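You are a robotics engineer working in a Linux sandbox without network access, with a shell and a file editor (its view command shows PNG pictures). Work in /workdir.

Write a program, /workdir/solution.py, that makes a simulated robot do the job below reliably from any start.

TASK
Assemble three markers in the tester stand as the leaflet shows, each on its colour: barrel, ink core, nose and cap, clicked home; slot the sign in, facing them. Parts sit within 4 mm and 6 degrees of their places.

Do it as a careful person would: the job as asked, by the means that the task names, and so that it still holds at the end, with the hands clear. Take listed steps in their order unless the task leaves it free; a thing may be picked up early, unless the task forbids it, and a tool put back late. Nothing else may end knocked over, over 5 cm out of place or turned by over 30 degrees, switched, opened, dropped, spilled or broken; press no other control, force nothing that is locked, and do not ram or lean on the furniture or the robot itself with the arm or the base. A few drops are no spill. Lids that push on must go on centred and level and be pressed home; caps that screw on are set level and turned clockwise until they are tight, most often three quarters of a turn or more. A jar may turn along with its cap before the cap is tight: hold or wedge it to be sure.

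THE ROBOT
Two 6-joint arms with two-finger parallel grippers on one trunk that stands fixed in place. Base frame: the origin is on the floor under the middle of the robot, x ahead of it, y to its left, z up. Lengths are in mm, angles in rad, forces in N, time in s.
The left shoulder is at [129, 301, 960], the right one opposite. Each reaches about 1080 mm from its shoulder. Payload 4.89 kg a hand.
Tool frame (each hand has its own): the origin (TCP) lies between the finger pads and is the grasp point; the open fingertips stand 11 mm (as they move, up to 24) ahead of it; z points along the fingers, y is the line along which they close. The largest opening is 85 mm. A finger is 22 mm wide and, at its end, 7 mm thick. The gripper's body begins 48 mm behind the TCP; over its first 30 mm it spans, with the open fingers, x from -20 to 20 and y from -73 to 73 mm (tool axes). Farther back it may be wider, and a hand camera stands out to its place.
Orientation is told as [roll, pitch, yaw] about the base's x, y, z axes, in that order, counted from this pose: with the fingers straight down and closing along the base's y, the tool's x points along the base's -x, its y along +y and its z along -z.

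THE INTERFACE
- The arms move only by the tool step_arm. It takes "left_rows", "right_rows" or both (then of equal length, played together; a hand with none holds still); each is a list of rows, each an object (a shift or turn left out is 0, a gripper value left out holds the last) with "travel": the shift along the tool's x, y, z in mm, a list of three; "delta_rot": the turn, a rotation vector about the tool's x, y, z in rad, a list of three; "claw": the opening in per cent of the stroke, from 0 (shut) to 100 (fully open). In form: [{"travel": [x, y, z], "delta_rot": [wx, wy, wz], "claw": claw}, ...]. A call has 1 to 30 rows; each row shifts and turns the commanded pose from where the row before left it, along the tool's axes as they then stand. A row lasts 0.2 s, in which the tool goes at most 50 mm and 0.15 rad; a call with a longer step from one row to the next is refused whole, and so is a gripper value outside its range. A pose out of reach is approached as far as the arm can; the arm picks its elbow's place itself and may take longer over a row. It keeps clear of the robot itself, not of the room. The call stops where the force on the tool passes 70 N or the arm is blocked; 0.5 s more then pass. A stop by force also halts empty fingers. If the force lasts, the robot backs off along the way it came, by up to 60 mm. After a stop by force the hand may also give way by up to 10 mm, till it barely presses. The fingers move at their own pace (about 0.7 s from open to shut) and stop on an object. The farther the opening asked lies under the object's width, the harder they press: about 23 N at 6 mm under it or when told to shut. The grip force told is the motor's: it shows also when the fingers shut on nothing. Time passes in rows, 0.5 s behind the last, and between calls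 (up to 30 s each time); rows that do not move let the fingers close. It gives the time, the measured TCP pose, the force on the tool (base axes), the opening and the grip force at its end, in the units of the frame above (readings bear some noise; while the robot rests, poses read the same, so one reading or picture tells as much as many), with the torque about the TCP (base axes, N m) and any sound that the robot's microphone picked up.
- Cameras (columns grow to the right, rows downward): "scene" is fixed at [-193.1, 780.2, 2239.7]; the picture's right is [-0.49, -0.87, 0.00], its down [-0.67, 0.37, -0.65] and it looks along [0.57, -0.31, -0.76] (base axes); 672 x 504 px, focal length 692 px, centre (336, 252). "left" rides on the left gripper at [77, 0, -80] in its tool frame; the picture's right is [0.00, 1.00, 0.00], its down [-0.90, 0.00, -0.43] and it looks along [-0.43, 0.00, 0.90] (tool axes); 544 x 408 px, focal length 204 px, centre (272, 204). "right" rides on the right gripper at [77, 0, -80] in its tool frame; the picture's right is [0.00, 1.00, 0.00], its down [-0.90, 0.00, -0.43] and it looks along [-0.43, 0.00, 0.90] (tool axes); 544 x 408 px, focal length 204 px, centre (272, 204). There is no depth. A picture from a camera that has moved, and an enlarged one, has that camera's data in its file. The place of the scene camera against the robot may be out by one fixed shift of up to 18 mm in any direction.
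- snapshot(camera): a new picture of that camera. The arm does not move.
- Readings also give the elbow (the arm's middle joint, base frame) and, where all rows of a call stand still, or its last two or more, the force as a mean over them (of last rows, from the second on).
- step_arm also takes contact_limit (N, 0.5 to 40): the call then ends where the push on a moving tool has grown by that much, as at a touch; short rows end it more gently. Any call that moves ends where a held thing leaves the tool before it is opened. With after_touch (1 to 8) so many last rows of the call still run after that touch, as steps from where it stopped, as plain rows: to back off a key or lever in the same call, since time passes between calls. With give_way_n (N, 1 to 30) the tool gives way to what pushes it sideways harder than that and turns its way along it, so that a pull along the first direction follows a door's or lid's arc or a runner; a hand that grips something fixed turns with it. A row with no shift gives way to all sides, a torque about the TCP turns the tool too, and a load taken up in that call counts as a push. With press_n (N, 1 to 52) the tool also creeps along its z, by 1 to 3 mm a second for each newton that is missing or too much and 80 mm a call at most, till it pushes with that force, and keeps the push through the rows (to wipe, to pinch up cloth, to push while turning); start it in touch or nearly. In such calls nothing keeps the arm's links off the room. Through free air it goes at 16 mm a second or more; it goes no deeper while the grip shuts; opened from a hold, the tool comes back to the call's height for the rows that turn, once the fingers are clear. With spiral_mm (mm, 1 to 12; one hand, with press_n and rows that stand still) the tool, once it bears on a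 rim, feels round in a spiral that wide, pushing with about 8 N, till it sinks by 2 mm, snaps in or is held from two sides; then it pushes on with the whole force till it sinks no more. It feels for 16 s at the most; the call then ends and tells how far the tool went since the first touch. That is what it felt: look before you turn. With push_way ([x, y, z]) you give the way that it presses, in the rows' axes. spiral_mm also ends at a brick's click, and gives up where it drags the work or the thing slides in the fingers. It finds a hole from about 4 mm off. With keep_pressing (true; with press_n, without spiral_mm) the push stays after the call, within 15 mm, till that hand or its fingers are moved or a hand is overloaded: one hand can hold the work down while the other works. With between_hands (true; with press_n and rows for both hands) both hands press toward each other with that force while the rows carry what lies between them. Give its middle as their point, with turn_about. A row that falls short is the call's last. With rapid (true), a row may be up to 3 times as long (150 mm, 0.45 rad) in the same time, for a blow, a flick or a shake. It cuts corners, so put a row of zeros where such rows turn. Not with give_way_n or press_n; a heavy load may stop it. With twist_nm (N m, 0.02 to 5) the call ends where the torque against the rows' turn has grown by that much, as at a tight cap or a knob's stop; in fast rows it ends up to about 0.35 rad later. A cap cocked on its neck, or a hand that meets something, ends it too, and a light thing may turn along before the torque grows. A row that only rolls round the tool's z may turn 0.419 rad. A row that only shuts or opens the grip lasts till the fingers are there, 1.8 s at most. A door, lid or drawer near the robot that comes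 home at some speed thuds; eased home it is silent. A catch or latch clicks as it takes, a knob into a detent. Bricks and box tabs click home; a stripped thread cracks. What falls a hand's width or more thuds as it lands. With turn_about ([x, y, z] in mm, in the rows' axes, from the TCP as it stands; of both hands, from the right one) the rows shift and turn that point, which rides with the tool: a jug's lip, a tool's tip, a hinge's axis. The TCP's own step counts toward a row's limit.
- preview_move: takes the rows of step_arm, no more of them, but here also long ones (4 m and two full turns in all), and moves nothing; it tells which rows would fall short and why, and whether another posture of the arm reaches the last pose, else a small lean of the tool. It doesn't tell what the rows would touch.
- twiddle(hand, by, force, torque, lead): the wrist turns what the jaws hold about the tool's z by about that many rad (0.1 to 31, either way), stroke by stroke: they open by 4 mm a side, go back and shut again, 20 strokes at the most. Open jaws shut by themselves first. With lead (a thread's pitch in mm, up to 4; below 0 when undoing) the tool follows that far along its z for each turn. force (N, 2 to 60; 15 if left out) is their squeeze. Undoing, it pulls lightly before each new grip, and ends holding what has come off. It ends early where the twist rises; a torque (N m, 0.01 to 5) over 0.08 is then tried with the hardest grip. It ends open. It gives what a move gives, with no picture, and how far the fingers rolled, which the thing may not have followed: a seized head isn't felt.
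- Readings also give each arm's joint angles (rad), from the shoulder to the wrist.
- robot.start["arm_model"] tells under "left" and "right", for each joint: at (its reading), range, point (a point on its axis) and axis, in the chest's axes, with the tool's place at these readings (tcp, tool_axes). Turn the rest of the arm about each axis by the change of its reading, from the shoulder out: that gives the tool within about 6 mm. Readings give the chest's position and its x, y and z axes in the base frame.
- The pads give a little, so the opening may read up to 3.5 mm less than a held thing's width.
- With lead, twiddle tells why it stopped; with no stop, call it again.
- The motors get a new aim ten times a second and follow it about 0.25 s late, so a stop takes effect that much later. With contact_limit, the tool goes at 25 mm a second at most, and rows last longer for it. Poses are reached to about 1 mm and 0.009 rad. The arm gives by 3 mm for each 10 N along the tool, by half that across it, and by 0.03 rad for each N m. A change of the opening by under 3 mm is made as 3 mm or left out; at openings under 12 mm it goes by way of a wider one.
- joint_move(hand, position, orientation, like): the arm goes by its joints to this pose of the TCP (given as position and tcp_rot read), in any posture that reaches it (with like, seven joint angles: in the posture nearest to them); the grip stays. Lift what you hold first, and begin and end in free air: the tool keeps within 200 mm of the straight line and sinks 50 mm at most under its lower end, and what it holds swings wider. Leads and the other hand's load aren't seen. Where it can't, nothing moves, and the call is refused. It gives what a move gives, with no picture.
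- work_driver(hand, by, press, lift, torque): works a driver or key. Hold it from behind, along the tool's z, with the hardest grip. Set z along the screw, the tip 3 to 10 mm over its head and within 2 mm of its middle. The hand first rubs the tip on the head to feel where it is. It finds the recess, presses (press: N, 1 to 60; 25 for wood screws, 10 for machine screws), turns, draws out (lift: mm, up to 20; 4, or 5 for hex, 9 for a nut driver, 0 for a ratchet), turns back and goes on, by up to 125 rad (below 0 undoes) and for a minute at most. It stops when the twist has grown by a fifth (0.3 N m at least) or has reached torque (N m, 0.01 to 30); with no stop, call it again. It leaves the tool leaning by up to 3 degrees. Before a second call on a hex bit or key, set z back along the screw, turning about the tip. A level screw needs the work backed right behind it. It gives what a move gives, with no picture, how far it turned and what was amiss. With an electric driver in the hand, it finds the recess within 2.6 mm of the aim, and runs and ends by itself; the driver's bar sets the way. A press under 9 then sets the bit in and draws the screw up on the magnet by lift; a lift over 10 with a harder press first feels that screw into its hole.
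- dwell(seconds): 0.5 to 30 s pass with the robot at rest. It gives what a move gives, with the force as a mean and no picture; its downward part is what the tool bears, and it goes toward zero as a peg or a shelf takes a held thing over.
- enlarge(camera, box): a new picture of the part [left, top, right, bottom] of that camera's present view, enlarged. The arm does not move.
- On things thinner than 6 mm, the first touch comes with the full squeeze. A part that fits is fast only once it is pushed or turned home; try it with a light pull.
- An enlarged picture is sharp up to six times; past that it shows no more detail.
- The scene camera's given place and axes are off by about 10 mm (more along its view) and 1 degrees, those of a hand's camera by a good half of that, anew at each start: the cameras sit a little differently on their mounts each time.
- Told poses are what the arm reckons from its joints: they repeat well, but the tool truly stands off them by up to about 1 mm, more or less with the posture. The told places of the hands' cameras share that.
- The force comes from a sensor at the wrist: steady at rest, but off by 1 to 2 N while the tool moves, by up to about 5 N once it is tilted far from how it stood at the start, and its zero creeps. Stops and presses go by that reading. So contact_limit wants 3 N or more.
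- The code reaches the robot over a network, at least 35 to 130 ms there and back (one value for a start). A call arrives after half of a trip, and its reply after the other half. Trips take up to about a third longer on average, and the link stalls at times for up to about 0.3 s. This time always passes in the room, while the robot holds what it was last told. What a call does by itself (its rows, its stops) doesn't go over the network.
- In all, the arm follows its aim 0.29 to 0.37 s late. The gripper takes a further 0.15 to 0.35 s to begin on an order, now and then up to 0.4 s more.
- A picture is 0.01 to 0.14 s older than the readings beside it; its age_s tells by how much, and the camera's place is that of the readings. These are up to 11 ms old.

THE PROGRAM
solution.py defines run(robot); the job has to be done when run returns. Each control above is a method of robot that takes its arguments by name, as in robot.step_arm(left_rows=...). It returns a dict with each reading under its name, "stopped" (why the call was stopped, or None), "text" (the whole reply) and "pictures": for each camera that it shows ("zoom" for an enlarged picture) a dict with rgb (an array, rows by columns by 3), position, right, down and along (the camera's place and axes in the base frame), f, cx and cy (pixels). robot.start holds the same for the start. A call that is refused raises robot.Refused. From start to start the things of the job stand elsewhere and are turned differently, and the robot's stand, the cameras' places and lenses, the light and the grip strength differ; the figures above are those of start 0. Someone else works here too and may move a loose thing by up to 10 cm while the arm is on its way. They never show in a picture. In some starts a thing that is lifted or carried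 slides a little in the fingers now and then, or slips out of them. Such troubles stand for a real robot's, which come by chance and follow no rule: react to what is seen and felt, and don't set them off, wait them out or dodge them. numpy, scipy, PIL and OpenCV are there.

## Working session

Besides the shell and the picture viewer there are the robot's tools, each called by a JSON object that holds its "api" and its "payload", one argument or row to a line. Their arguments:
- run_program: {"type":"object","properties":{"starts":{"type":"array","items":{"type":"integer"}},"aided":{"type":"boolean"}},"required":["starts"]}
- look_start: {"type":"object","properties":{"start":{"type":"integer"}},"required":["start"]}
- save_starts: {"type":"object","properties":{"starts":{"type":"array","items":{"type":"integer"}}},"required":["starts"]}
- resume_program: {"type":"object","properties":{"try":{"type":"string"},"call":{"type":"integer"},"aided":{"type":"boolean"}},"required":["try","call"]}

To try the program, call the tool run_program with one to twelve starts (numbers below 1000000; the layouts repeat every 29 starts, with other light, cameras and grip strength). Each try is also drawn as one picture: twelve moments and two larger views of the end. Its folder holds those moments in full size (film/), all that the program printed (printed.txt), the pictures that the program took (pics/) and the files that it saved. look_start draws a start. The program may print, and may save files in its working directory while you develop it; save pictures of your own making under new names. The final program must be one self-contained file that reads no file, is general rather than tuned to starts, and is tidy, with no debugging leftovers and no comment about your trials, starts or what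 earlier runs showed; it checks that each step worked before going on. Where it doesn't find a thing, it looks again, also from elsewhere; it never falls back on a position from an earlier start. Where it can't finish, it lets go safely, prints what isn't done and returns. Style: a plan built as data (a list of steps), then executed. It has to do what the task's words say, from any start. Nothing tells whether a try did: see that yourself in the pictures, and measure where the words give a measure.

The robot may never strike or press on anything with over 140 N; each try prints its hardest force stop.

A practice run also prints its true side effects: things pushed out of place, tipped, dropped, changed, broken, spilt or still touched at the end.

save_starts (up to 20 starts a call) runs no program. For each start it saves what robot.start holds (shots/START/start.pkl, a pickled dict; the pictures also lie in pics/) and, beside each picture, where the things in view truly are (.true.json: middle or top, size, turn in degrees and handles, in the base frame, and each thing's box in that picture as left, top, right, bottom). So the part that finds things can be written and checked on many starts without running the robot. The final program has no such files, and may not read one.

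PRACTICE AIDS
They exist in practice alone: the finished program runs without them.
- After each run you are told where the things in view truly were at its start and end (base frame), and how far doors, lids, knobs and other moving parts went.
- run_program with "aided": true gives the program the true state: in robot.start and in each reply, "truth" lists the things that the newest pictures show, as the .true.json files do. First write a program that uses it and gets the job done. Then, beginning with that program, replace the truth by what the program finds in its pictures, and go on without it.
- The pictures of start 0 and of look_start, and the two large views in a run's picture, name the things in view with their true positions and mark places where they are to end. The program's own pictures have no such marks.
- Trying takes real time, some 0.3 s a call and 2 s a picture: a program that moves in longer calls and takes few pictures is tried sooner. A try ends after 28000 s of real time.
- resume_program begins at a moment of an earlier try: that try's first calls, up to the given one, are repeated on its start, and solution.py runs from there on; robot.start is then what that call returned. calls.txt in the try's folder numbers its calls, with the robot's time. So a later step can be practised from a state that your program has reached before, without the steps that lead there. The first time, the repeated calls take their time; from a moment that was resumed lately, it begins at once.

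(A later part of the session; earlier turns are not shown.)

```bash
cd /workdir; for d in runs/011*; do echo $d; grep -h "shut red marker barrel" $d/log.txt; cat $d/log.txt | grep -v "in hand\|^press.*snap\|  done [rgb]\|tap .* short -\?[012]\.\|signtap" | sed 's/ e \[.*\] F / F /' | cut -c1-260 | head -30; grep -c signtap $d/log.txt; done
```

```text
runs/011_start10
   shut red marker barrel in hand [ 0. -1. 38.] tilt 0 w 20.9 34.0
   tap -0.0 -0.4 short 27.6 [-1.   0.8  0.5]
SPIRAL t 51.7 p [845.4 307.9 844.2] F [-0.1 -0.3  1.1] w 20.9 34.1 ['the left tool went since the first touch: [0.1, 0.4, -27.3]', 'stopped in row 2 (left hand): it sank and bears again, or is held from two sides; the commanded pose is now the measured one']
   after spiral short -0.7
   tap 0.0 -0.4 short 26.8 [ 0.3  0.1 -0.3]
SPIRAL t 95.0 p [843.6 251.3 844. ] F [-2.9 -7.1  8.5] w 20.9 33.3 ['the left tool went since the first touch: [-1.8, 1.7, -0.4]']
   after spiral short -0.7
   tap 0.6 0.6 short 26.9 [-0.8  0.3  0.2]
SPIRAL t 149.5 p [843.  187.9 844.1] F [ 5.1 -2.4  7.7] w 20.9 33.8 ['the left tool went since the first touch: [-1.8, -2.9, -0.7]']
   after spiral short -1.1
0
runs/011_start2
   shut red marker barrel in hand [ 1. -0. 39.] tilt 0 w 20.8 40.2
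 t 417.8 p [919.7 610.  976.4] F [ 0.4 -0.7  0. ] w 30.0 0.0 ['left hand out of reach, approached as far as the arm can: row 13 (row 13: joint 3 at its end (1 is at the shoulder); short by 10.0 mm and 0.105 rad)']
reach [-17.54 -14.2    7.17] [-0.525, 1.255, 0.0, 0.049, 1.1, 0.988, -1.934]
 t 432.4 p [976.2 381.6 960.4] F [-0.4 -0.9 -0.2] w 0.0 33.0 ['left hand out of reach, approached as far as the arm can: row 6 (row 6: joint 3 at its end (1 is at the shoulder); short by 37.0 mm and 0.017 rad)']
reach [ 29.4  29.5 -13.6] [-0.26, 1.262, 0.0, 0.115, 1.306, 0.958, -1.6]
!!SLID tester sign [190.27  16.81 -79.12]
  done tester sign [958.0, 525.0, 844.0] 4
1
runs/011_start4
   shut red marker barrel in hand [ 0. -1. 39.] tilt 1 w 20.8 29.0
   tap 0.1 0.0 short 27.3 [0.  0.6 0.7]
SPIRAL t 117.9 p [841.  189.8 843.3] F [ 6.8 -6.   6.9] w 20.8 28.6 ['the left tool went since the first touch: [-4.0, -1.7, -1.4]']
   after spiral short -1.5
0
runs/011_start6
   shut red marker barrel in hand [ 0. -1. 40.] tilt 1 w 20.9 35.7
   tap 0.5 0.6 short 27.3 [-0.4 -0.3 -0.9]
SPIRAL t 87.7 p [840.5 347.3 844.2] F [6.1 0.5 7.1] w 20.9 35.9 ['the left tool went since the first touch: [-5.3, -2.2, -0.3]']
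   after spiral short -0.7
   tap 0.1 -0.8 short 27.4 [-0.4 -0.2  0.2]
SPIRAL t 130.2 p [843.  288.1 845.4] F [-0.6 -0.5  1. ] w 20.9 35.8 ['the left tool went since the first touch: [0.2, 0.3, -27.4]', 'stopped in row 2 (left hand): it sank and bears again, or is held from two sides; the commanded pose is now the measured one']
   after spiral short 0.1
 t 446.2 p [877.4 664.9 972.5] F [-0.1 -0.6  0.5] w 30.4 0.0 ['left hand out of reach, approached as far as the arm can: row 14 (row 14: joint 3 at its end (1 is at the shoulder); short by 12.0 mm and 0.122 rad)']
reach [-9.44 -8.1   3.27] [-0.609, 1.246, 0.0, 0.066, 0.983, 0.99, -2.183]
reach [21.3 -5.8 -8.3] [-0.298, 0.986, 0.0, 0.637, 1.442, 0.93, -1.806]
 t 505.7 p [890.4 429.  999.8] F [ 0.  -1.1  0.5] w 29.9 0.1 ['heard: thud']
  done tester sign [1011.0, 387.0, 746.0] 93
7
runs/011_start7
   shut red marker barrel in hand [ 0. -1. 39.] tilt 1 w 20.8 27.3
   tap 0.2 -0.7 short 27.8 [ 0.1  0.6 -0.2]
SPIRAL t 47.1 p [896.2 307.3 844.7] F [-0.3  0.2  2. ] w 20.8 26.6 ['the left tool went since the first touch: [0.1, 0.8, -27.5]', 'stopped in row 2 (left hand): it sank and bears again, or is held from two sides; the commanded pose is now the measured one']
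   after spiral short -0.1
   tap -0.2 -1.2 short 27.7 [0.1 0.9 0.6]
SPIRAL t 77.8 p [895.6 249.5 844.6] F [0.5 0.3 0.9] w 20.8 26.9 ['the left tool went since the first touch: [0.0, 0.8, -27.4]', 'stopped in row 2 (left hand): it sank and bears again, or is held from two sides; the commanded pose is now the measured one']
   after spiral short -0.1
   tap -0.1 0.5 short 27.1 [-0.1  0.4  0. ]
SPIRAL t 118.4 p [896.9 192.5 843.5] F [-7.2 -4.8 10.3] w 20.8 26.8 ['the left tool went since the first touch: [1.4, 0.6, -1.3]']
   after spiral short -1.6
   tap 0.4 0.7 short 6.9 [-0.1  0.1  1.8]
SPIRAL t 285.4 p [894.4 249.  868.9] F [0.2 0.1 2.6] w 21.1 27.2 ['the left tool went since the first touch: [-2.6, 0.7, -6.3]', 'stopped in row 2 (left hand): it sank and bears again, or is held from two sides; the commanded pose is now the measured one']
   after spiral short 0.1
   tap 1.0 -1.1 short 6.6 [-0.1  0.6  1.9]
SPIRAL t 331.2 p [895.  187.8 869.3] F [0.3 0.6 3.2] w 21.1 27.1 ['the left tool went since the first touch: [-2.4, -1.6, -6.2]', 'stopped in row 2 (left hand): it sank and bears again, or is held from two sides; the commanded pose is now the measured one']
   after spiral short 0.4
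 t 443.4 p [926.9 562.6 976.5] F [0.4 0.  1.9] w 30.4 0.2 ['left hand out of reach, approached as far as the arm can: row 13 (row 13: joint 3 at its end (1 is at the shoulder); short by 4.0 mm and 0.035 rad)']
reach [-10.56 -10.9    7.27] [-0.478, 1.251, 0.0, 0.063, 1.086, 0.96, -1.988]
 t 456.3 p [972.2 303.2 965.1] F [-0.3  0.7  1.2] w 2.9 22.1 ['left hand out of reach, approached as far as the arm can: row 6 (row 6: joint 3 at its end (1 is at the shoulder); short by 10.0 mm and 0.0 rad)']
reach [24.18  2.8  -8.9 ] [-0.182, 1.293, 0.0, 0.049, 1.269, 0.925, -1.618]
 t 496.4 p [ 943.5  330.6 1001.3] F [0.  0.1 1.8] w 30.0 0.0 ['heard: thud']
  done tester sign [1082.0, 275.0, 746.0] 93
7
runs/011_start9
   shut red marker barrel in hand [ 0.  1. 39.] tilt 1 w 20.9 24.6
   tap -0.2 1.6 short 6.8 [0.4 0.9 0.5]
SPIRAL t 238.8 p [841.6 357.5 869. ] F [0.  0.1 1.8] w 21.2 24.2 ['the left tool went since the first touch: [-2.7, -1.9, -6.3]', 'stopped in row 2 (left hand): it sank and bears again, or is held from two sides; the commanded pose is now the measured one']
   after spiral short 0.3
reach [-2.34 -0.5  -1.03] [-0.569, 1.262, 0.0, 0.051, 0.935, 0.963, -2.276]
reach [-0.7 -0.5 -0.4] [-0.265, 0.932, 0.0, 0.721, 1.431, 0.901, -1.909]
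  done tester sign [898.0, 300.0, 854.0] 2
1
```

```bash
cd /workdir && ls && ls dev runs && cat dev/base.py && cat dev/e7.py
```

```text
dev
pics
runs
shots
solution.py
start0
v
dev:
base.py
cal1.py
e1.py
e2.py
e3.py
e4.py
e5.py
e6.py
e7.py
mont.py
ortho.py
x_cal.npy

runs:
003_start3
004_start3
005_start0
006_start3
007_start3
008_start3
009_start3
010_start1
010_start5
010_start8
011_start10
011_start2
011_start4
011_start6
011_start7
011_start9
import numpy as np, pickle, time
from scipy.spatial.transform import Rotation as Rot
np.set_printoptions(precision=2, suppress=True, linewidth=160)
R0=np.diag([-1.,1.,-1.])
def ori(roll=0,pitch=0,yaw=0): return Rot.from_euler('xyz',[roll,pitch,yaw]).as_matrix()@R0
STD=('time_s','left_','right_','chest','left joints','right joints')
class Arm:
    def __init__(s,robot,hand):
        s.r=robot; s.h=hand; s.take(robot.start); s.sync()
    def sync(s): s.cp=s.p.copy(); s.cR=s.R.copy()
    def take(s,r):
        s.last=r
        s.p=np.array(r[s.h+'_position'],float); s.R=ori(*r[s.h+'_tcp_rot'])
        s.F=np.array(r[s.h+'_wrist_force']); s.w=r[s.h+'_grip_width']
        return r
    def rows(s,p,R=None,step=40,turn=0.13,claw=None,hold=0):
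        R=s.cR if R is None else R
        d=np.array(p,float)-s.cp; w=Rot.from_matrix(s.cR.T@R).as_rotvec()
        n=int(max(1,np.ceil(np.linalg.norm(d)/step),np.ceil(np.linalg.norm(w)/turn)))
        out=[];Rc=s.cR
        for i in range(n):
            row={'travel':(Rc.T@d/n).tolist(),'delta_rot':(w/n).tolist()}
            if claw is not None: row['claw']=claw/0.85
            out.append(row); Rc=Rc@Rot.from_rotvec(w/n).as_matrix()
        return out+[{'travel':[0,0,0]}]*hold
    def step(s,rows,tag='',quiet=False,**k):
        r=s.take(s.r.step_arm(**{s.h+'_rows':rows},**k))
        for row in rows:
            s.cp=s.cp+s.cR@np.array(row.get('travel',[0,0,0])); s.cR=s.cR@Rot.from_rotvec(row.get('delta_rot',[0,0,0])).as_matrix()
        extra=[l for l in r['text'].split('\n') if not l.startswith(STD)]
        extra=[l[:200] for l in extra if "changed by as much" not in l]
        if not quiet or extra: print(tag,'t',r['time_s'],'p',s.p,'e',s.p-s.cp,r[s.h+'_tcp_rot'],'F',s.F,'w',s.w,r[s.h+'_grip_force'],extra)
        if 'press_n' in k: s.cp=s.p+s.cR[:,2]*0.5*k['press_n']
        elif r['stopped']: s.cp=s.p.copy()
        return r
    def go(s,p,R=None,step=40,turn=0.13,claw=None,hold=0,**k):
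        rows=s.rows(p,R,step,turn,claw,hold)
        for i in range(0,len(rows),30): r=s.step(rows[i:i+30],**k)
        return r
    def fine(s,p,R=None,tol=0.5,**k):
        s.go(p,R,hold=2,quiet=True,**k)
        for i in range(5):
            e=np.array(p)-s.p
            if np.abs(e[:2]).max()<tol: break
            s.go(s.cp+e*0.8,hold=2,quiet=True)
        print('fine',i,s.p-p,s.p-s.cp)
    def away(s,dz,**k):
        s.go(s.p+[0,0,dz],step=20,hold=2,**k)
        if np.abs(s.p-s.cp).max()>1.2: s.cp=s.p.copy()
        if np.linalg.norm(Rot.from_matrix(s.R.T@s.cR).as_rotvec())>0.01: s.cR=s.R.copy()
    def grip(s,mm,**k): return s.step([{'claw':mm/0.85}],**k)
def proj(pic,P):
    d=np.asarray(P,float)-pic['position']; z=d@pic['along']
    return np.stack([pic['cx']+pic['f']*(d@pic['right'])/z,pic['cy']+pic['f']*(d@pic['down'])/z],-1)
CAM=np.array([77.,0,-80]); ALONG=np.array([-0.4311,0,0.9023]); DOWN=np.array([-0.9023,0,-0.4311])
def zoom_at(robot,A,P,z):
    pic=dict(position=A.p+A.R@CAM,along=A.R@ALONG,down=A.R@DOWN,right=A.R[:,1],f=204.3,cx=272,cy=204)
    u,v=proj(pic,P); w,h=544/z,408/z
    l=int(np.clip(u-w/2,0,544-w)); t=int(np.clip(v-h/2,0,408-h))
    return robot.enlarge(camera=A.h,box=[l,t,int(l+w),int(t+h)])
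def truth(r,name):
    for t in r.get('truth',[]):
        if t['name']==name: return t
def run(robot):
    L=Arm(robot,'left'); Rr=Arm(robot,'right')
    Rr.go([450,-450,1100],ori(),quiet=True)
    import sys; sys.stdout=open('log.txt','w',buffering=1); rng=np.random.default_rng(int(L.p[0]*10))
    T={}; data=[]
    def note(r,tag,name=''):
        for t in r['truth']:
            o=T.get(t['name'])
            if o and t['name']!=name and np.abs(np.array(o['centre'])-t['centre']).max()>3 and 'shirt' not in t['name']: print('!!MOVED',t['name'],o['centre'],t['centre'],t.get('yaw'),t.get('tilt'),r['time_s'])
            T[t['name']]=t
        pic=list(r['pictures'].values())[0]
        data.append(dict(tag=tag,name=name,pic=pic,p=L.p.copy(),R=L.R.copy(),w=L.w,truth=dict(T)))
        return r
    def look(P,z,tag,name=''): return note(zoom_at(robot,L,P,z),tag,name)
    def mv(p,R=None,**k): return L.go(p,R,quiet=True,**k)
    def fine(p,R=None,**k):
        mv(p,R,hold=2,**k)
        for i in range(4):
            e=np.array(p)-L.p
            if np.abs(e[:2]).max()<0.45: break
            mv(L.cp+e*0.7,hold=2)
    for t in robot.start['truth']: T[t['name']]=t
    mv([L.p[0],L.p[1],1060]); mv([650,300,1050],ori(),hold=2)
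    r=note(robot.snapshot(camera='left'),'over')
    for b in [(0,80,272,284),(136,80,408,284),(272,80,544,284)]: note(robot.enlarge(camera='left',box=list(b)),'over')
    off=r['pictures']['left']['position']-L.p-L.R@CAM; off[2]=0
    def hole(col):
        t=T['tester stand']; a=np.radians(t['yaw']+90); M=Rot.from_rotvec([0,0,a]).as_matrix()
        return np.array(t['centre'])+M@[-18,{'red':58,'green':0,'blue':-58}[col],22]-off,M
    if 'tester stand' not in T:
        mv([750,300,1000],hold=2); note(robot.snapshot(camera='left'),'over')
    G=hole('green')[0]
    mv([G[0]-60,G[1],1000])
    for (ro,pi,ya,dist) in [(0,0,0,280),(0,0,0,190),(0,0,1.4,200),(0,0,0,200),(0,0,-1.4,200),(0,-0.4,0,190),(0.25,0,0,190)]:
        R=ori(ro,pi,ya); mv(G-R@ALONG*dist-R@CAM,R,hold=3); look(G,dist/100,'cal')
    def inhand(name,tag):
        t=T[name]; c=L.R.T@(np.array(t['centre'])-off-L.p); print('  ',tag,name,'in hand',c.round(0),'tilt',t['tilt'],'w',L.w,L.last['left_grip_force'])
        return c
    try:
      for kind,gz,top,depth,opn,force in [('marker barrel',82,0,30,40,0),('ink core',100,56,74,35,0),('marker nose',27,68,19,40,22),('jumbo cap',40,92,29,40,20)]:
        for col in ['red','green','blue']:
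            name=col+' '+kind
            mv([L.cp[0],L.cp[1],980],claw=opn)
            for k in range(3):
                t=T[name]; f=np.array(t['centre'][:2]+[t['foot_top_z'][0]])-off
                d=np.hypot(f[0]-60,f[1]-420); lean=max(0,(d-875)/215)
                R=ori(0,-lean,0)
                mv([min(f[0],830),f[1],980],R)
                fine([f[0],f[1],t['foot_top_z'][1]+38]); look(np.array(t['centre'])+[0,0,10],3,'pre',name)
                if T[name]['centre']==t['centre']: break
                mv(L.cp+[0,0,60])
            if T[name]['tilt']>20: print('LYING',name); continue
            fine(f+[0,0,gz],step=20)
            L.grip(0,quiet=True); look(L.p+[0,0,-gz/3],2.6,'shut',name); g=L.p-f
            c0=inhand(name,'shut')
            mv(f+[0,0,gz+30],step=10)
            mv([min(f[0],830),f[1],900+gz])
            H=hole(col)[0]
            mv([H[0],H[1],900+gz]); 
            fine(H+[g[0]+10,0,top+gz+30]); look(L.p+[-10,0,-gz*0.6],2.6,'hover',name)
            c1=inhand(name,'hover')
            if L.w<3: print('!!LOST',name,T[name]); continue
            H=hole(col)[0]
            if kind!='marker barrel':
                b=T[col+' marker barrel']['centre']
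                if np.abs(np.array(b[:2])-off[:2]-H[:2]).max()>1.4: H[:2]=np.array(b[:2])-off[:2]
            if np.abs(c1-c0).max()>1.5:
                print('!!SLID',name,c1-c0); g=g-L.R@(c1-c0)
            dx,dy=rng.normal(0,0.7,2)
            fine(H+[g[0]+dx,dy,top+g[2]+4]); look(L.p+[0,0,-gz*0.6],2.6,'near',name)
            L.go(L.cp-[0,0,4+depth+(3 if force else 0)],step=4,contact_limit=5,quiet=True)
            short=L.p[2]-(H[2]+top+g[2]-depth)
            print('   tap %.1f %.1f'%(dx,dy),'short %.1f'%short,L.F)
            if short>3.5:
                look(L.p+[0,0,-gz*0.6],2.6,'stuck',name)
                if 'core' in name: L.go(L.cp+[0,0,1],quiet=True)
                L.step([{'travel':[0,0,0]}]*2,press_n=8,spiral_mm=3,tag='SPIRAL',push_way=(L.R.T@[0,0,-1]).tolist())
                print('   after spiral short %.1f'%(L.p[2]-(H[2]+top+g[2]-depth)))
            if force: L.step([{'travel':[0,0,0]}]*10,press_n=force,tag='press',push_way=(L.R.T@[0,0,-1]).tolist())
            L.grip(opn,quiet=True); L.away(45,quiet=True); look(L.p+[0,0,-45],3,'done',name)
            print('  done',name,T[name]['centre'],T[name]['tilt'])
      name='tester sign'
      mv([L.cp[0],L.cp[1],1030],ori(),claw=40)
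      c=np.array(T[name]['centre'])-off
      mv([c[0]-110,c[1],1010],hold=2); note(robot.snapshot(camera='left'),'signfront',name); look(c,2,'signfront',name)
      c=np.array(T[name]['centre'])-off+[-0.6,0,0]
      Ry=Rot.from_rotvec([0,-np.radians(4),0]).as_matrix(); Rt=ori(0,-0.7,-np.pi/2); Rg=Ry@Rt; up=Ry@[0,0,1]
      c=c+[0,52,0]+up*72
      mv(L.cp+[0,0,20]); mv(c-Rg[:,2]*70,Rg,claw=30,hold=2); look(c,1.6,'signpre',name); note(robot.snapshot(camera='left'),'signpre',name); print('reach',L.p-L.cp,L.last['left_joint angles'])
      fine(c,step=15); L.grip(0,quiet=True); note(robot.snapshot(camera='left'),'signshut',name); c0=inhand(name,'shut')
      mv(c+up*35,step=8); mv(c+up*60+[-20,0,0])
      H,M=hole('green'); S=H+M@[51.2,52,0]; R=M@Rt
      mv(S+[0,0,163+18],R,hold=2); print('reach',L.p-L.cp,L.last['left_joint angles']); look(S+[0,18,10],5,'signhover',name); note(robot.snapshot(camera='left'),'signhover',name); c1=inhand(name,'hover')
      if np.abs(c1-c0).max()>1.9: print('!!SLID',name,c1-c0)
      for dx,dy in [(0,0),(.8,0),(-.8,0),(0,1),(0,-1),(1.6,0),(-1.6,0)]:
          fine(S+[dx,dy,163+5],R); look(S+[0,18,0],5.9,'signnear',name)
          L.go(L.cp-[0,0,38],step=3,contact_limit=4,quiet=True); short=L.p[2]-(S[2]+163-30); print('   signtap',dx,dy,'short %.1f'%short)
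          if short<5: break
          look(S+[0,18,0],5.9,'signtap',name)
          mv(L.cp+[0,0,5],step=5)
      L.grip(30,quiet=True); mv(L.cp-R[:,2]*50,hold=2); note(robot.snapshot(camera='left'),'signdone',name); print('  done',name,T[name]['centre'],T[name]['tilt'])
    finally:
      pickle.dump(data,open('data.pkl','wb'))
```

```bash
cd /workdir && cat dev/cal1.py && cat dev/ortho.py && cat dev/mont.py
```

```text
import pickle, numpy as np, cv2, sys
from scipy.optimize import least_squares
from scipy.spatial.transform import Rotation as Rot
from scipy.ndimage import map_coordinates, gaussian_filter
np.set_printoptions(precision=2, suppress=True, linewidth=160)
cal=pickle.load(open(sys.argv[1],'rb'))
def score(rgb,c):
    a=gaussian_filter(rgb.astype(np.float32),(0.8,0.8,0))
    o=[i for i in range(3) if i!=c]
    return a[...,c]-np.maximum(a[...,o[0]],a[...,o[1]]) if c!=1 else a[...,1]-(a[...,0]+a[...,2])/2
def ring(pic,c):
    s=score(pic['rgb'],c)
    m=(s>[38,15,35][c]).astype(np.uint8)
    cs,h=cv2.findContours(m,cv2.RETR_CCOMP,cv2.CHAIN_APPROX_NONE)
    best=None
    for i,k in enumerate(cs):
        if h[0][i][3]>=0 and cv2.contourArea(k)>100:
            if best is None or cv2.contourArea(k)>cv2.contourArea(cs[best]): best=i
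    if best is None: return None
    out=[]
    for k in (cs[h[0][best][3]],cs[best]):
        (x,y),(a,b),t=cv2.fitEllipse(k); t=np.radians(t)
        ph=np.linspace(0,2*np.pi,60,endpoint=False)
        M=np.array([[np.cos(t),-np.sin(t)],[np.sin(t),np.cos(t)]])
        P=np.c_[a/2*np.cos(ph),b/2*np.sin(ph)]@M.T+[x,y]
        N=np.c_[b*np.cos(ph),a*np.sin(ph)]@M.T; N/=np.linalg.norm(N,axis=1)[:,None]
        ts=np.arange(-3.5,3.51,0.25)
        Q=P[:,None]+ts[None,:,None]*N[:,None]
        v=map_coordinates(s,[Q[...,1],Q[...,0]],order=1)
        g=np.abs(np.gradient(v,axis=1))**3
        out.append(P+N*((g*ts).sum(1)/g.sum(1))[:,None]+0.5)
    return out
obs=[]
for i,(r,p,z) in enumerate(cal):
    for c in range(3):
        e=ring(z,c)
        if e is None: print('miss',i,c); continue
        obs.append((i,c,z,e))
def rays(pic,uv,x):
    C=np.c_[pic['right'],pic['down'],pic['along']]
    n=np.c_[(uv[:,0]-pic['cx'])/pic['f'],(uv[:,1]-pic['cy'])/pic['f']]*(1+x[6])
    n=n*(1+x[7]*(n**2).sum(1))[:,None]
    return pic['position']+C@x[:3],np.c_[n,np.ones(len(n))]@(C@Rot.from_rotvec(x[3:6]).as_matrix()).T
def res(x,use,fix):
    x=x.copy(); x[fix]=0
    out=[]
    for i,c,pic,e in obs:
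        if i not in use: continue
        for j in range(2):
            o,d=rays(pic,e[j],x); P=o+d*((x[14]-o[2])/d[:,2])[:,None]
            out.append(np.linalg.norm(P[:,:2]-x[8+2*c:10+2*c],axis=1)-x[15+j])
    return np.concatenate(out+[x[fix]])
x0=np.r_[np.zeros(8),845,355,845,300,845,245,793,16,11]
for use,fix in [(range(16),[]),(range(16),[7]),(range(16),[6,7]),(range(11),[6,7]),([0,1,3,5,6,8,9],[6,7]),([0,1,3,5,6],[6,7])]:
    s=least_squares(res,x0,args=(use,fix),loss='soft_l1',f_scale=0.2,x_scale='jac'); x=s.x
    print(list(use),fix,'rms %.3f'%np.sqrt((s.fun**2).mean()),'\n  t',x[:3],'deg',np.degrees(x[3:6]),'f,k %.4f %.4f'%tuple(x[6:8]),x[8:])
    if len(use)==16 and len(fix)==2: xs=x.copy()
x=xs; x[6:8]=0
for i,c,pic,e in obs:
    o,d=rays(pic,e[0],x); P=(o+d*((x[14]-o[2])/d[:,2])[:,None])[:,:2]
    A=np.linalg.lstsq(np.c_[2*P,np.ones(len(P))],(P**2).sum(1),rcond=None)[0]
    print(i if c==0 else '',A[:2]-x[8+2*c:10+2*c],'%.2f'%np.sqrt(A[2]+A[:2]@A[:2]),end='\n' if c==2 else ' ')
np.save('dev/x_cal.npy',x)
import pickle, numpy as np, cv2
from scipy.spatial.transform import Rotation as Rot
def fixcam(pic,x):
    C=np.c_[pic['right'],pic['down'],pic['along']]; q=dict(pic)
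    q['position']=pic['position']+C@x[:3]; C=C@Rot.from_rotvec(x[3:6]).as_matrix()
    q['right'],q['down'],q['along']=C.T; return q
def proj(pic,P):
    d=np.asarray(P,float)-pic['position']; z=d@pic['along']
    return np.stack([pic['cx']+pic['f']*(d@pic['right'])/z,pic['cy']+pic['f']*(d@pic['down'])/z],-1)
def ortho(pic,o,a,b,ra,rb,s,grid=5,gain=1.5):
    u=np.arange(ra[0],ra[1],1/s); v=np.arange(rb[1],rb[0],-1/s)
    P=np.array(o,float)+u[None,:,None]*np.array(a)+v[:,None,None]*np.array(b)
    uv=(proj(pic,P)-0.5).astype(np.float32)
    im=cv2.remap(np.clip(pic['rgb']*gain,0,255).astype('uint8'),uv[...,0],uv[...,1],cv2.INTER_CUBIC)
    ov=im.copy()
    for g in range(int(np.ceil(ra[0]/grid))*grid,int(ra[1]),grid):
        c=int(round((g-ra[0])*s)); ov[:,c]=(255,255,0); cv2.putText(ov,str(g),(c,10),0,0.35,(255,255,255))
    for g in range(int(np.ceil(rb[0]/grid))*grid,int(rb[1]),grid):
        c=min(int(round((rb[1]-g)*s)),len(v)-1); ov[c,:]=(255,255,0); cv2.putText(ov,str(g),(0,c),0,0.35,(255,255,255))
    return cv2.addWeighted(im,0.45,ov,0.55,0)
if __name__=='__main__':
    x=np.load('dev/x_cal.npy'); d='runs/005_start0'
    side=pickle.load(open(d+'/side.pkl','rb'))
    ims=[]
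    for (r,p),y,zr,s in zip(side,[500,580,100,20],[(765,855),(765,855),(758,808),(758,808)],[10,10,18,18]):
        ims.append(ortho(fixcam(p,x),[670,y,0],[0,1,0],[0,0,1],(-15,15),zr,s)[:900])
    cv2.imwrite('v/a.png',np.hstack(ims)[...,::-1])
    cal=pickle.load(open(d+'/cal.pkl','rb'))
    cv2.imwrite('v/b.png',ortho(fixcam(cal[7][2],x),[845,300,x[14]],[0,-1,0],[1,0,0],(-105,105),(-35,75),7,gain=2)[...,::-1])
import sys
from PIL import Image, ImageDraw
out,cols=sys.argv[1],int(sys.argv[2]); fs=sys.argv[3:]
ims=[Image.open(f).convert('RGB') for f in fs]
w=max(i.width for i in ims);h=max(i.height for i in ims)
im=Image.new('RGB',(w*cols,h*((len(ims)+cols-1)//cols)))
for k,i in enumerate(ims):
    ImageDraw.Draw(i).text((3,3),fs[k].split('/')[-1],fill=(255,255,0))
    im.paste(i,(w*(k%cols),h*(k//cols)))
im.save(out)
```

View /workdir/start0/pics/000_scene.png

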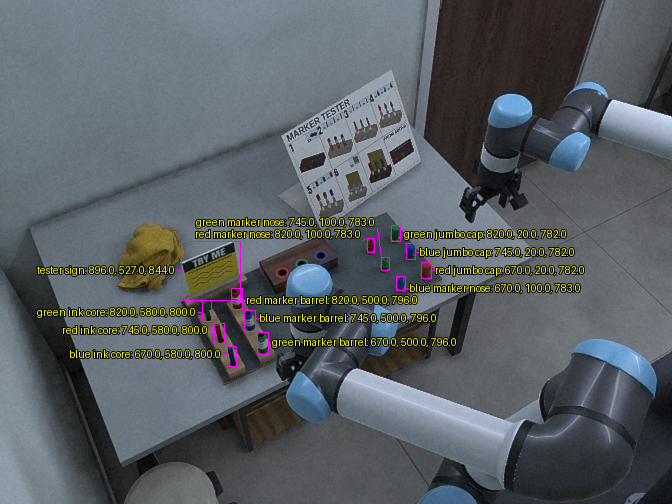

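```bash
cd /workdir && cat > dev/show.py <<'E'
import pickle,sys,numpy as np,cv2
def mont(ims,cols,w=544,h=408):
    ims=[cv2.resize(i,(w,h),interpolation=cv2.INTER_AREA) for i in ims]
    while len(ims)%cols: ims.append(np.zeros_like(ims[0]))
    return np.vstack([np.hstack(ims[i:i+cols]) for i in range(0,len(ims),cols)])
if __name__=='__main__':
    D=pickle.load(open(sys.argv[1],'rb')); idx=eval(sys.argv[2]); cols=int(sys.argv[3]); w=int(sys.argv[4])
    ims=[]
    for i in idx:
        im=D[i]['pic']['rgb'].copy(); cv2.putText(im,'%d %s %s'%(i,D[i]['tag'],D[i]['name']),(3,18),0,0.6,(255,255,0),1); ims.append(im)
    cv2.imwrite('v/a.png',mont(ims,cols,w,w*3//4)[...,::-1])
E
python -c "
import pickle
D=pickle.load(open('runs/011_start9/data.pkl','rb'))
print([(i,d['tag'],d['name'][:8]) for i,d in enumerate(D)])
print(D[1]['pic']['rgb'].shape,D[5]['pic']['rgb'].shape, D[12]['pic']['rgb'].shape)
print(D[-1]['truth']['tester stand'],D[-1]['truth']['red marker barrel'],D[-1]['truth'].keys())
"; python dev/show.py runs/011_start9/data.pkl "[0,1,2,3]" 2 700
```

```text
[(0, 'over', ''), (1, 'over', ''), (2, 'over', ''), (3, 'over', ''), (4, 'cal', ''), (5, 'cal', ''), (6, 'cal', ''), (7, 'cal', ''), (8, 'cal', ''), (9, 'cal', ''), (10, 'cal', ''), (11, 'pre', 'red mark'), (12, 'shut', 'red mark'), (13, 'hover', 'red mark'), (14, 'near', 'red mark'), (15, 'done', 'red mark'), (16, 'pre', 'green ma'), (17, 'shut', 'green ma'), (18, 'hover', 'green ma'), (19, 'near', 'green ma'), (20, 'done', 'green ma'), (21, 'pre', 'blue mar'), (22, 'shut', 'blue mar'), (23, 'hover', 'blue mar'), (24, 'near', 'blue mar'), (25, 'done', 'blue mar'), (26, 'pre', 'red ink '), (27, 'shut', 'red ink '), (28, 'hover', 'red ink '), (29, 'near', 'red ink '), (30, 'done', 'red ink '), (31, 'pre', 'green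 in'), (32, 'shut', 'green in'), (33, 'hover', 'green in'), (34, 'near', 'green in'), (35, 'done', 'green in'), (36, 'pre', 'blue ink'), (37, 'shut', 'blue ink'), (38, 'hover', 'blue ink'), (39, 'near', 'blue ink'), (40, 'done', 'blue ink'), (41, 'pre', 'red mark'), (42, 'shut', 'red mark'), (43, 'hover', 'red mark'), (44, 'near', 'red mark'), (45, 'stuck', 'red mark'), (46, 'done', 'red mark'), (47, 'pre', 'green ma'), (48, 'shut', 'green ma'), (49, 'hover', 'green ma'), (50, 'near', 'green ma'), (51, 'done', 'green ma'), (52, 'pre', 'blue mar'), (53, 'shut', 'blue mar'), (54, 'hover', 'blue mar'), (55, 'near', 'blue mar'), (56, 'done', 'blue mar'), (57, 'pre', 'red jumb'), (58, 'shut', 'red jumb'), (59, 'hover', 'red jumb'), (60, 'near', 'red jumb'), (61, 'done', 'red jumb'), (62, 'pre', 'green ju'), (63, 'shut', 'green ju'), (64, 'hover', 'green ju'), (65, 'near', 'green ju'), (66, 'done', 'green ju'), (67, 'pre', 'blue jum'), (68, 'shut', 'blue jum'), (69, 'hover', 'blue jum'), (70, 'near', 'blue jum'), (71, 'done', 'blue jum'), (72, 'signfront', 'tester s'), (73, 'signfront', 'tester s'), (74, 'signpre', 'tester s'), (75, 'signpre', 'tester s'), (76, 'signshut', 'tester s'), (77, 'signhover', 'tester s'), (78, 'signhover', 'tester s'), (79, 'signnear', 'tester s'), (80, 'signdone', 'tester s')]
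(408, 544, 3) (408, 544, 3) (408, 544, 3)
{'name': 'tester stand', 'centre': [863.0, 300.0, 771.0], 'size': [190.0, 92.0, 44.0], 'yaw': -90.0, 'tilt': 0, 'foot_top_z': [749.0, 793.0]} {'name': 'red marker barrel', 'centre': [844.0, 358.0, 806.0], 'size': [21.0, 21.0, 86.0], 'yaw': -90.0, 'tilt': 0, 'foot_top_z': [763.0, 849.0]} dict_keys(['red marker barrel', 'red ink core', 'green marker barrel', 'green ink core', 'blue marker barrel', 'blue ink core', 'tester sign', 'red marker nose', 'red jumbo cap', 'green marker nose', 'green jumbo cap', 'blue marker nose', 'blue jumbo cap', 'marker kit board', 'tester stand', 'leaflet', 'yellow school t-shirt'])
```

View /workdir/v/a.png

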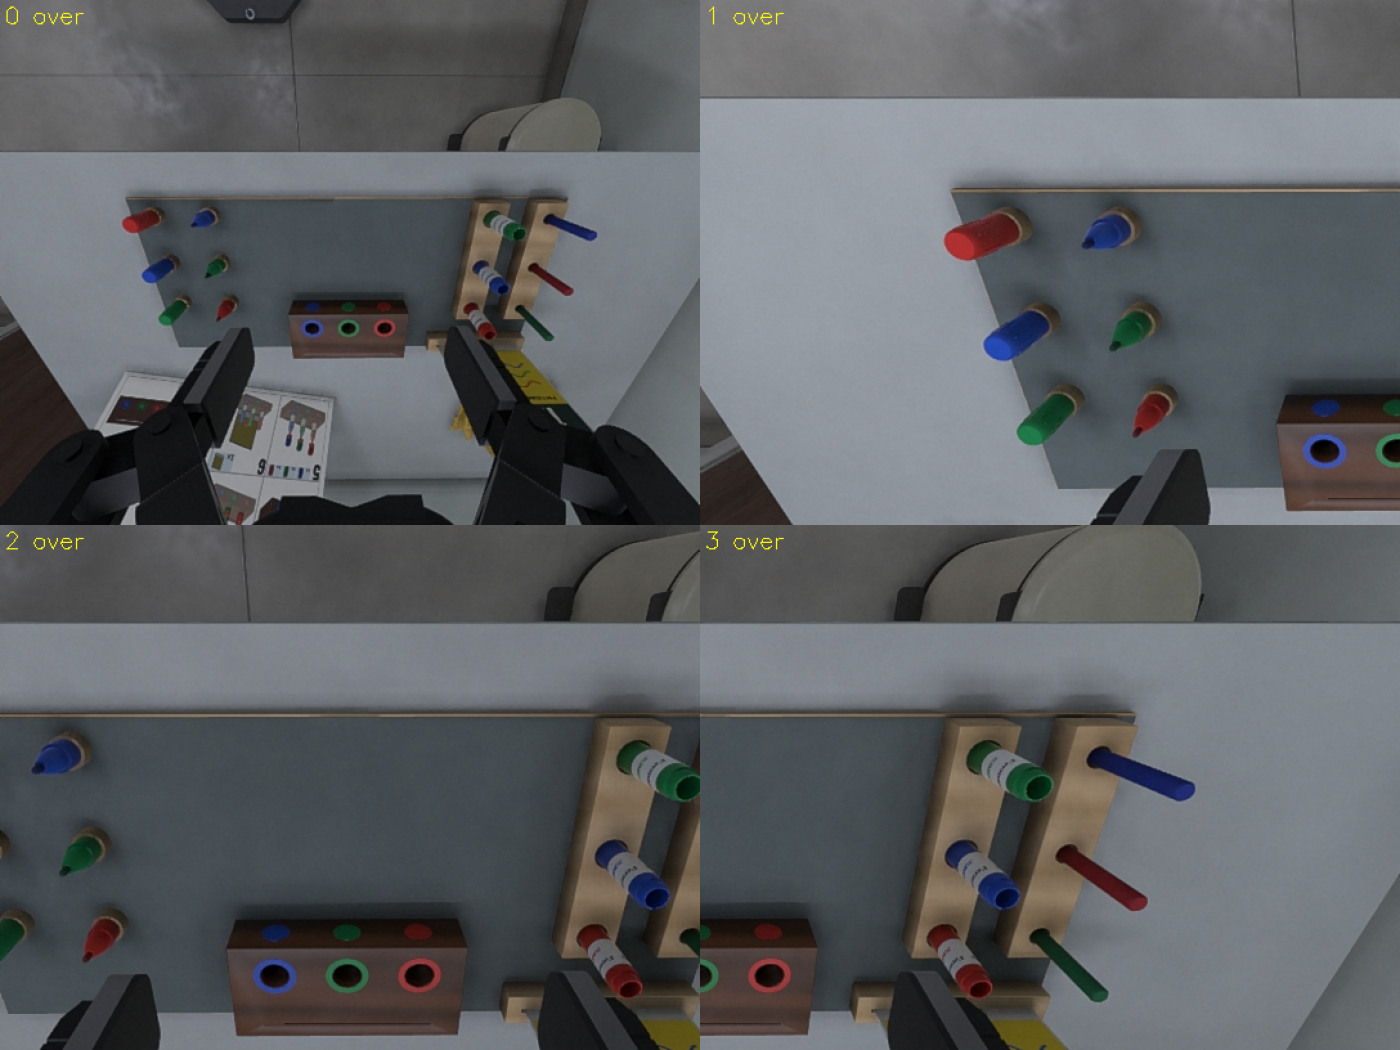

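```bash
cd /workdir && python dev/show.py runs/011_start9/data.pkl "[11,12,13,14,15,26,27,28,29,30,41,42,43,44,46,57,58,59,60,61]" 5 380
```

```text
(no output)
```

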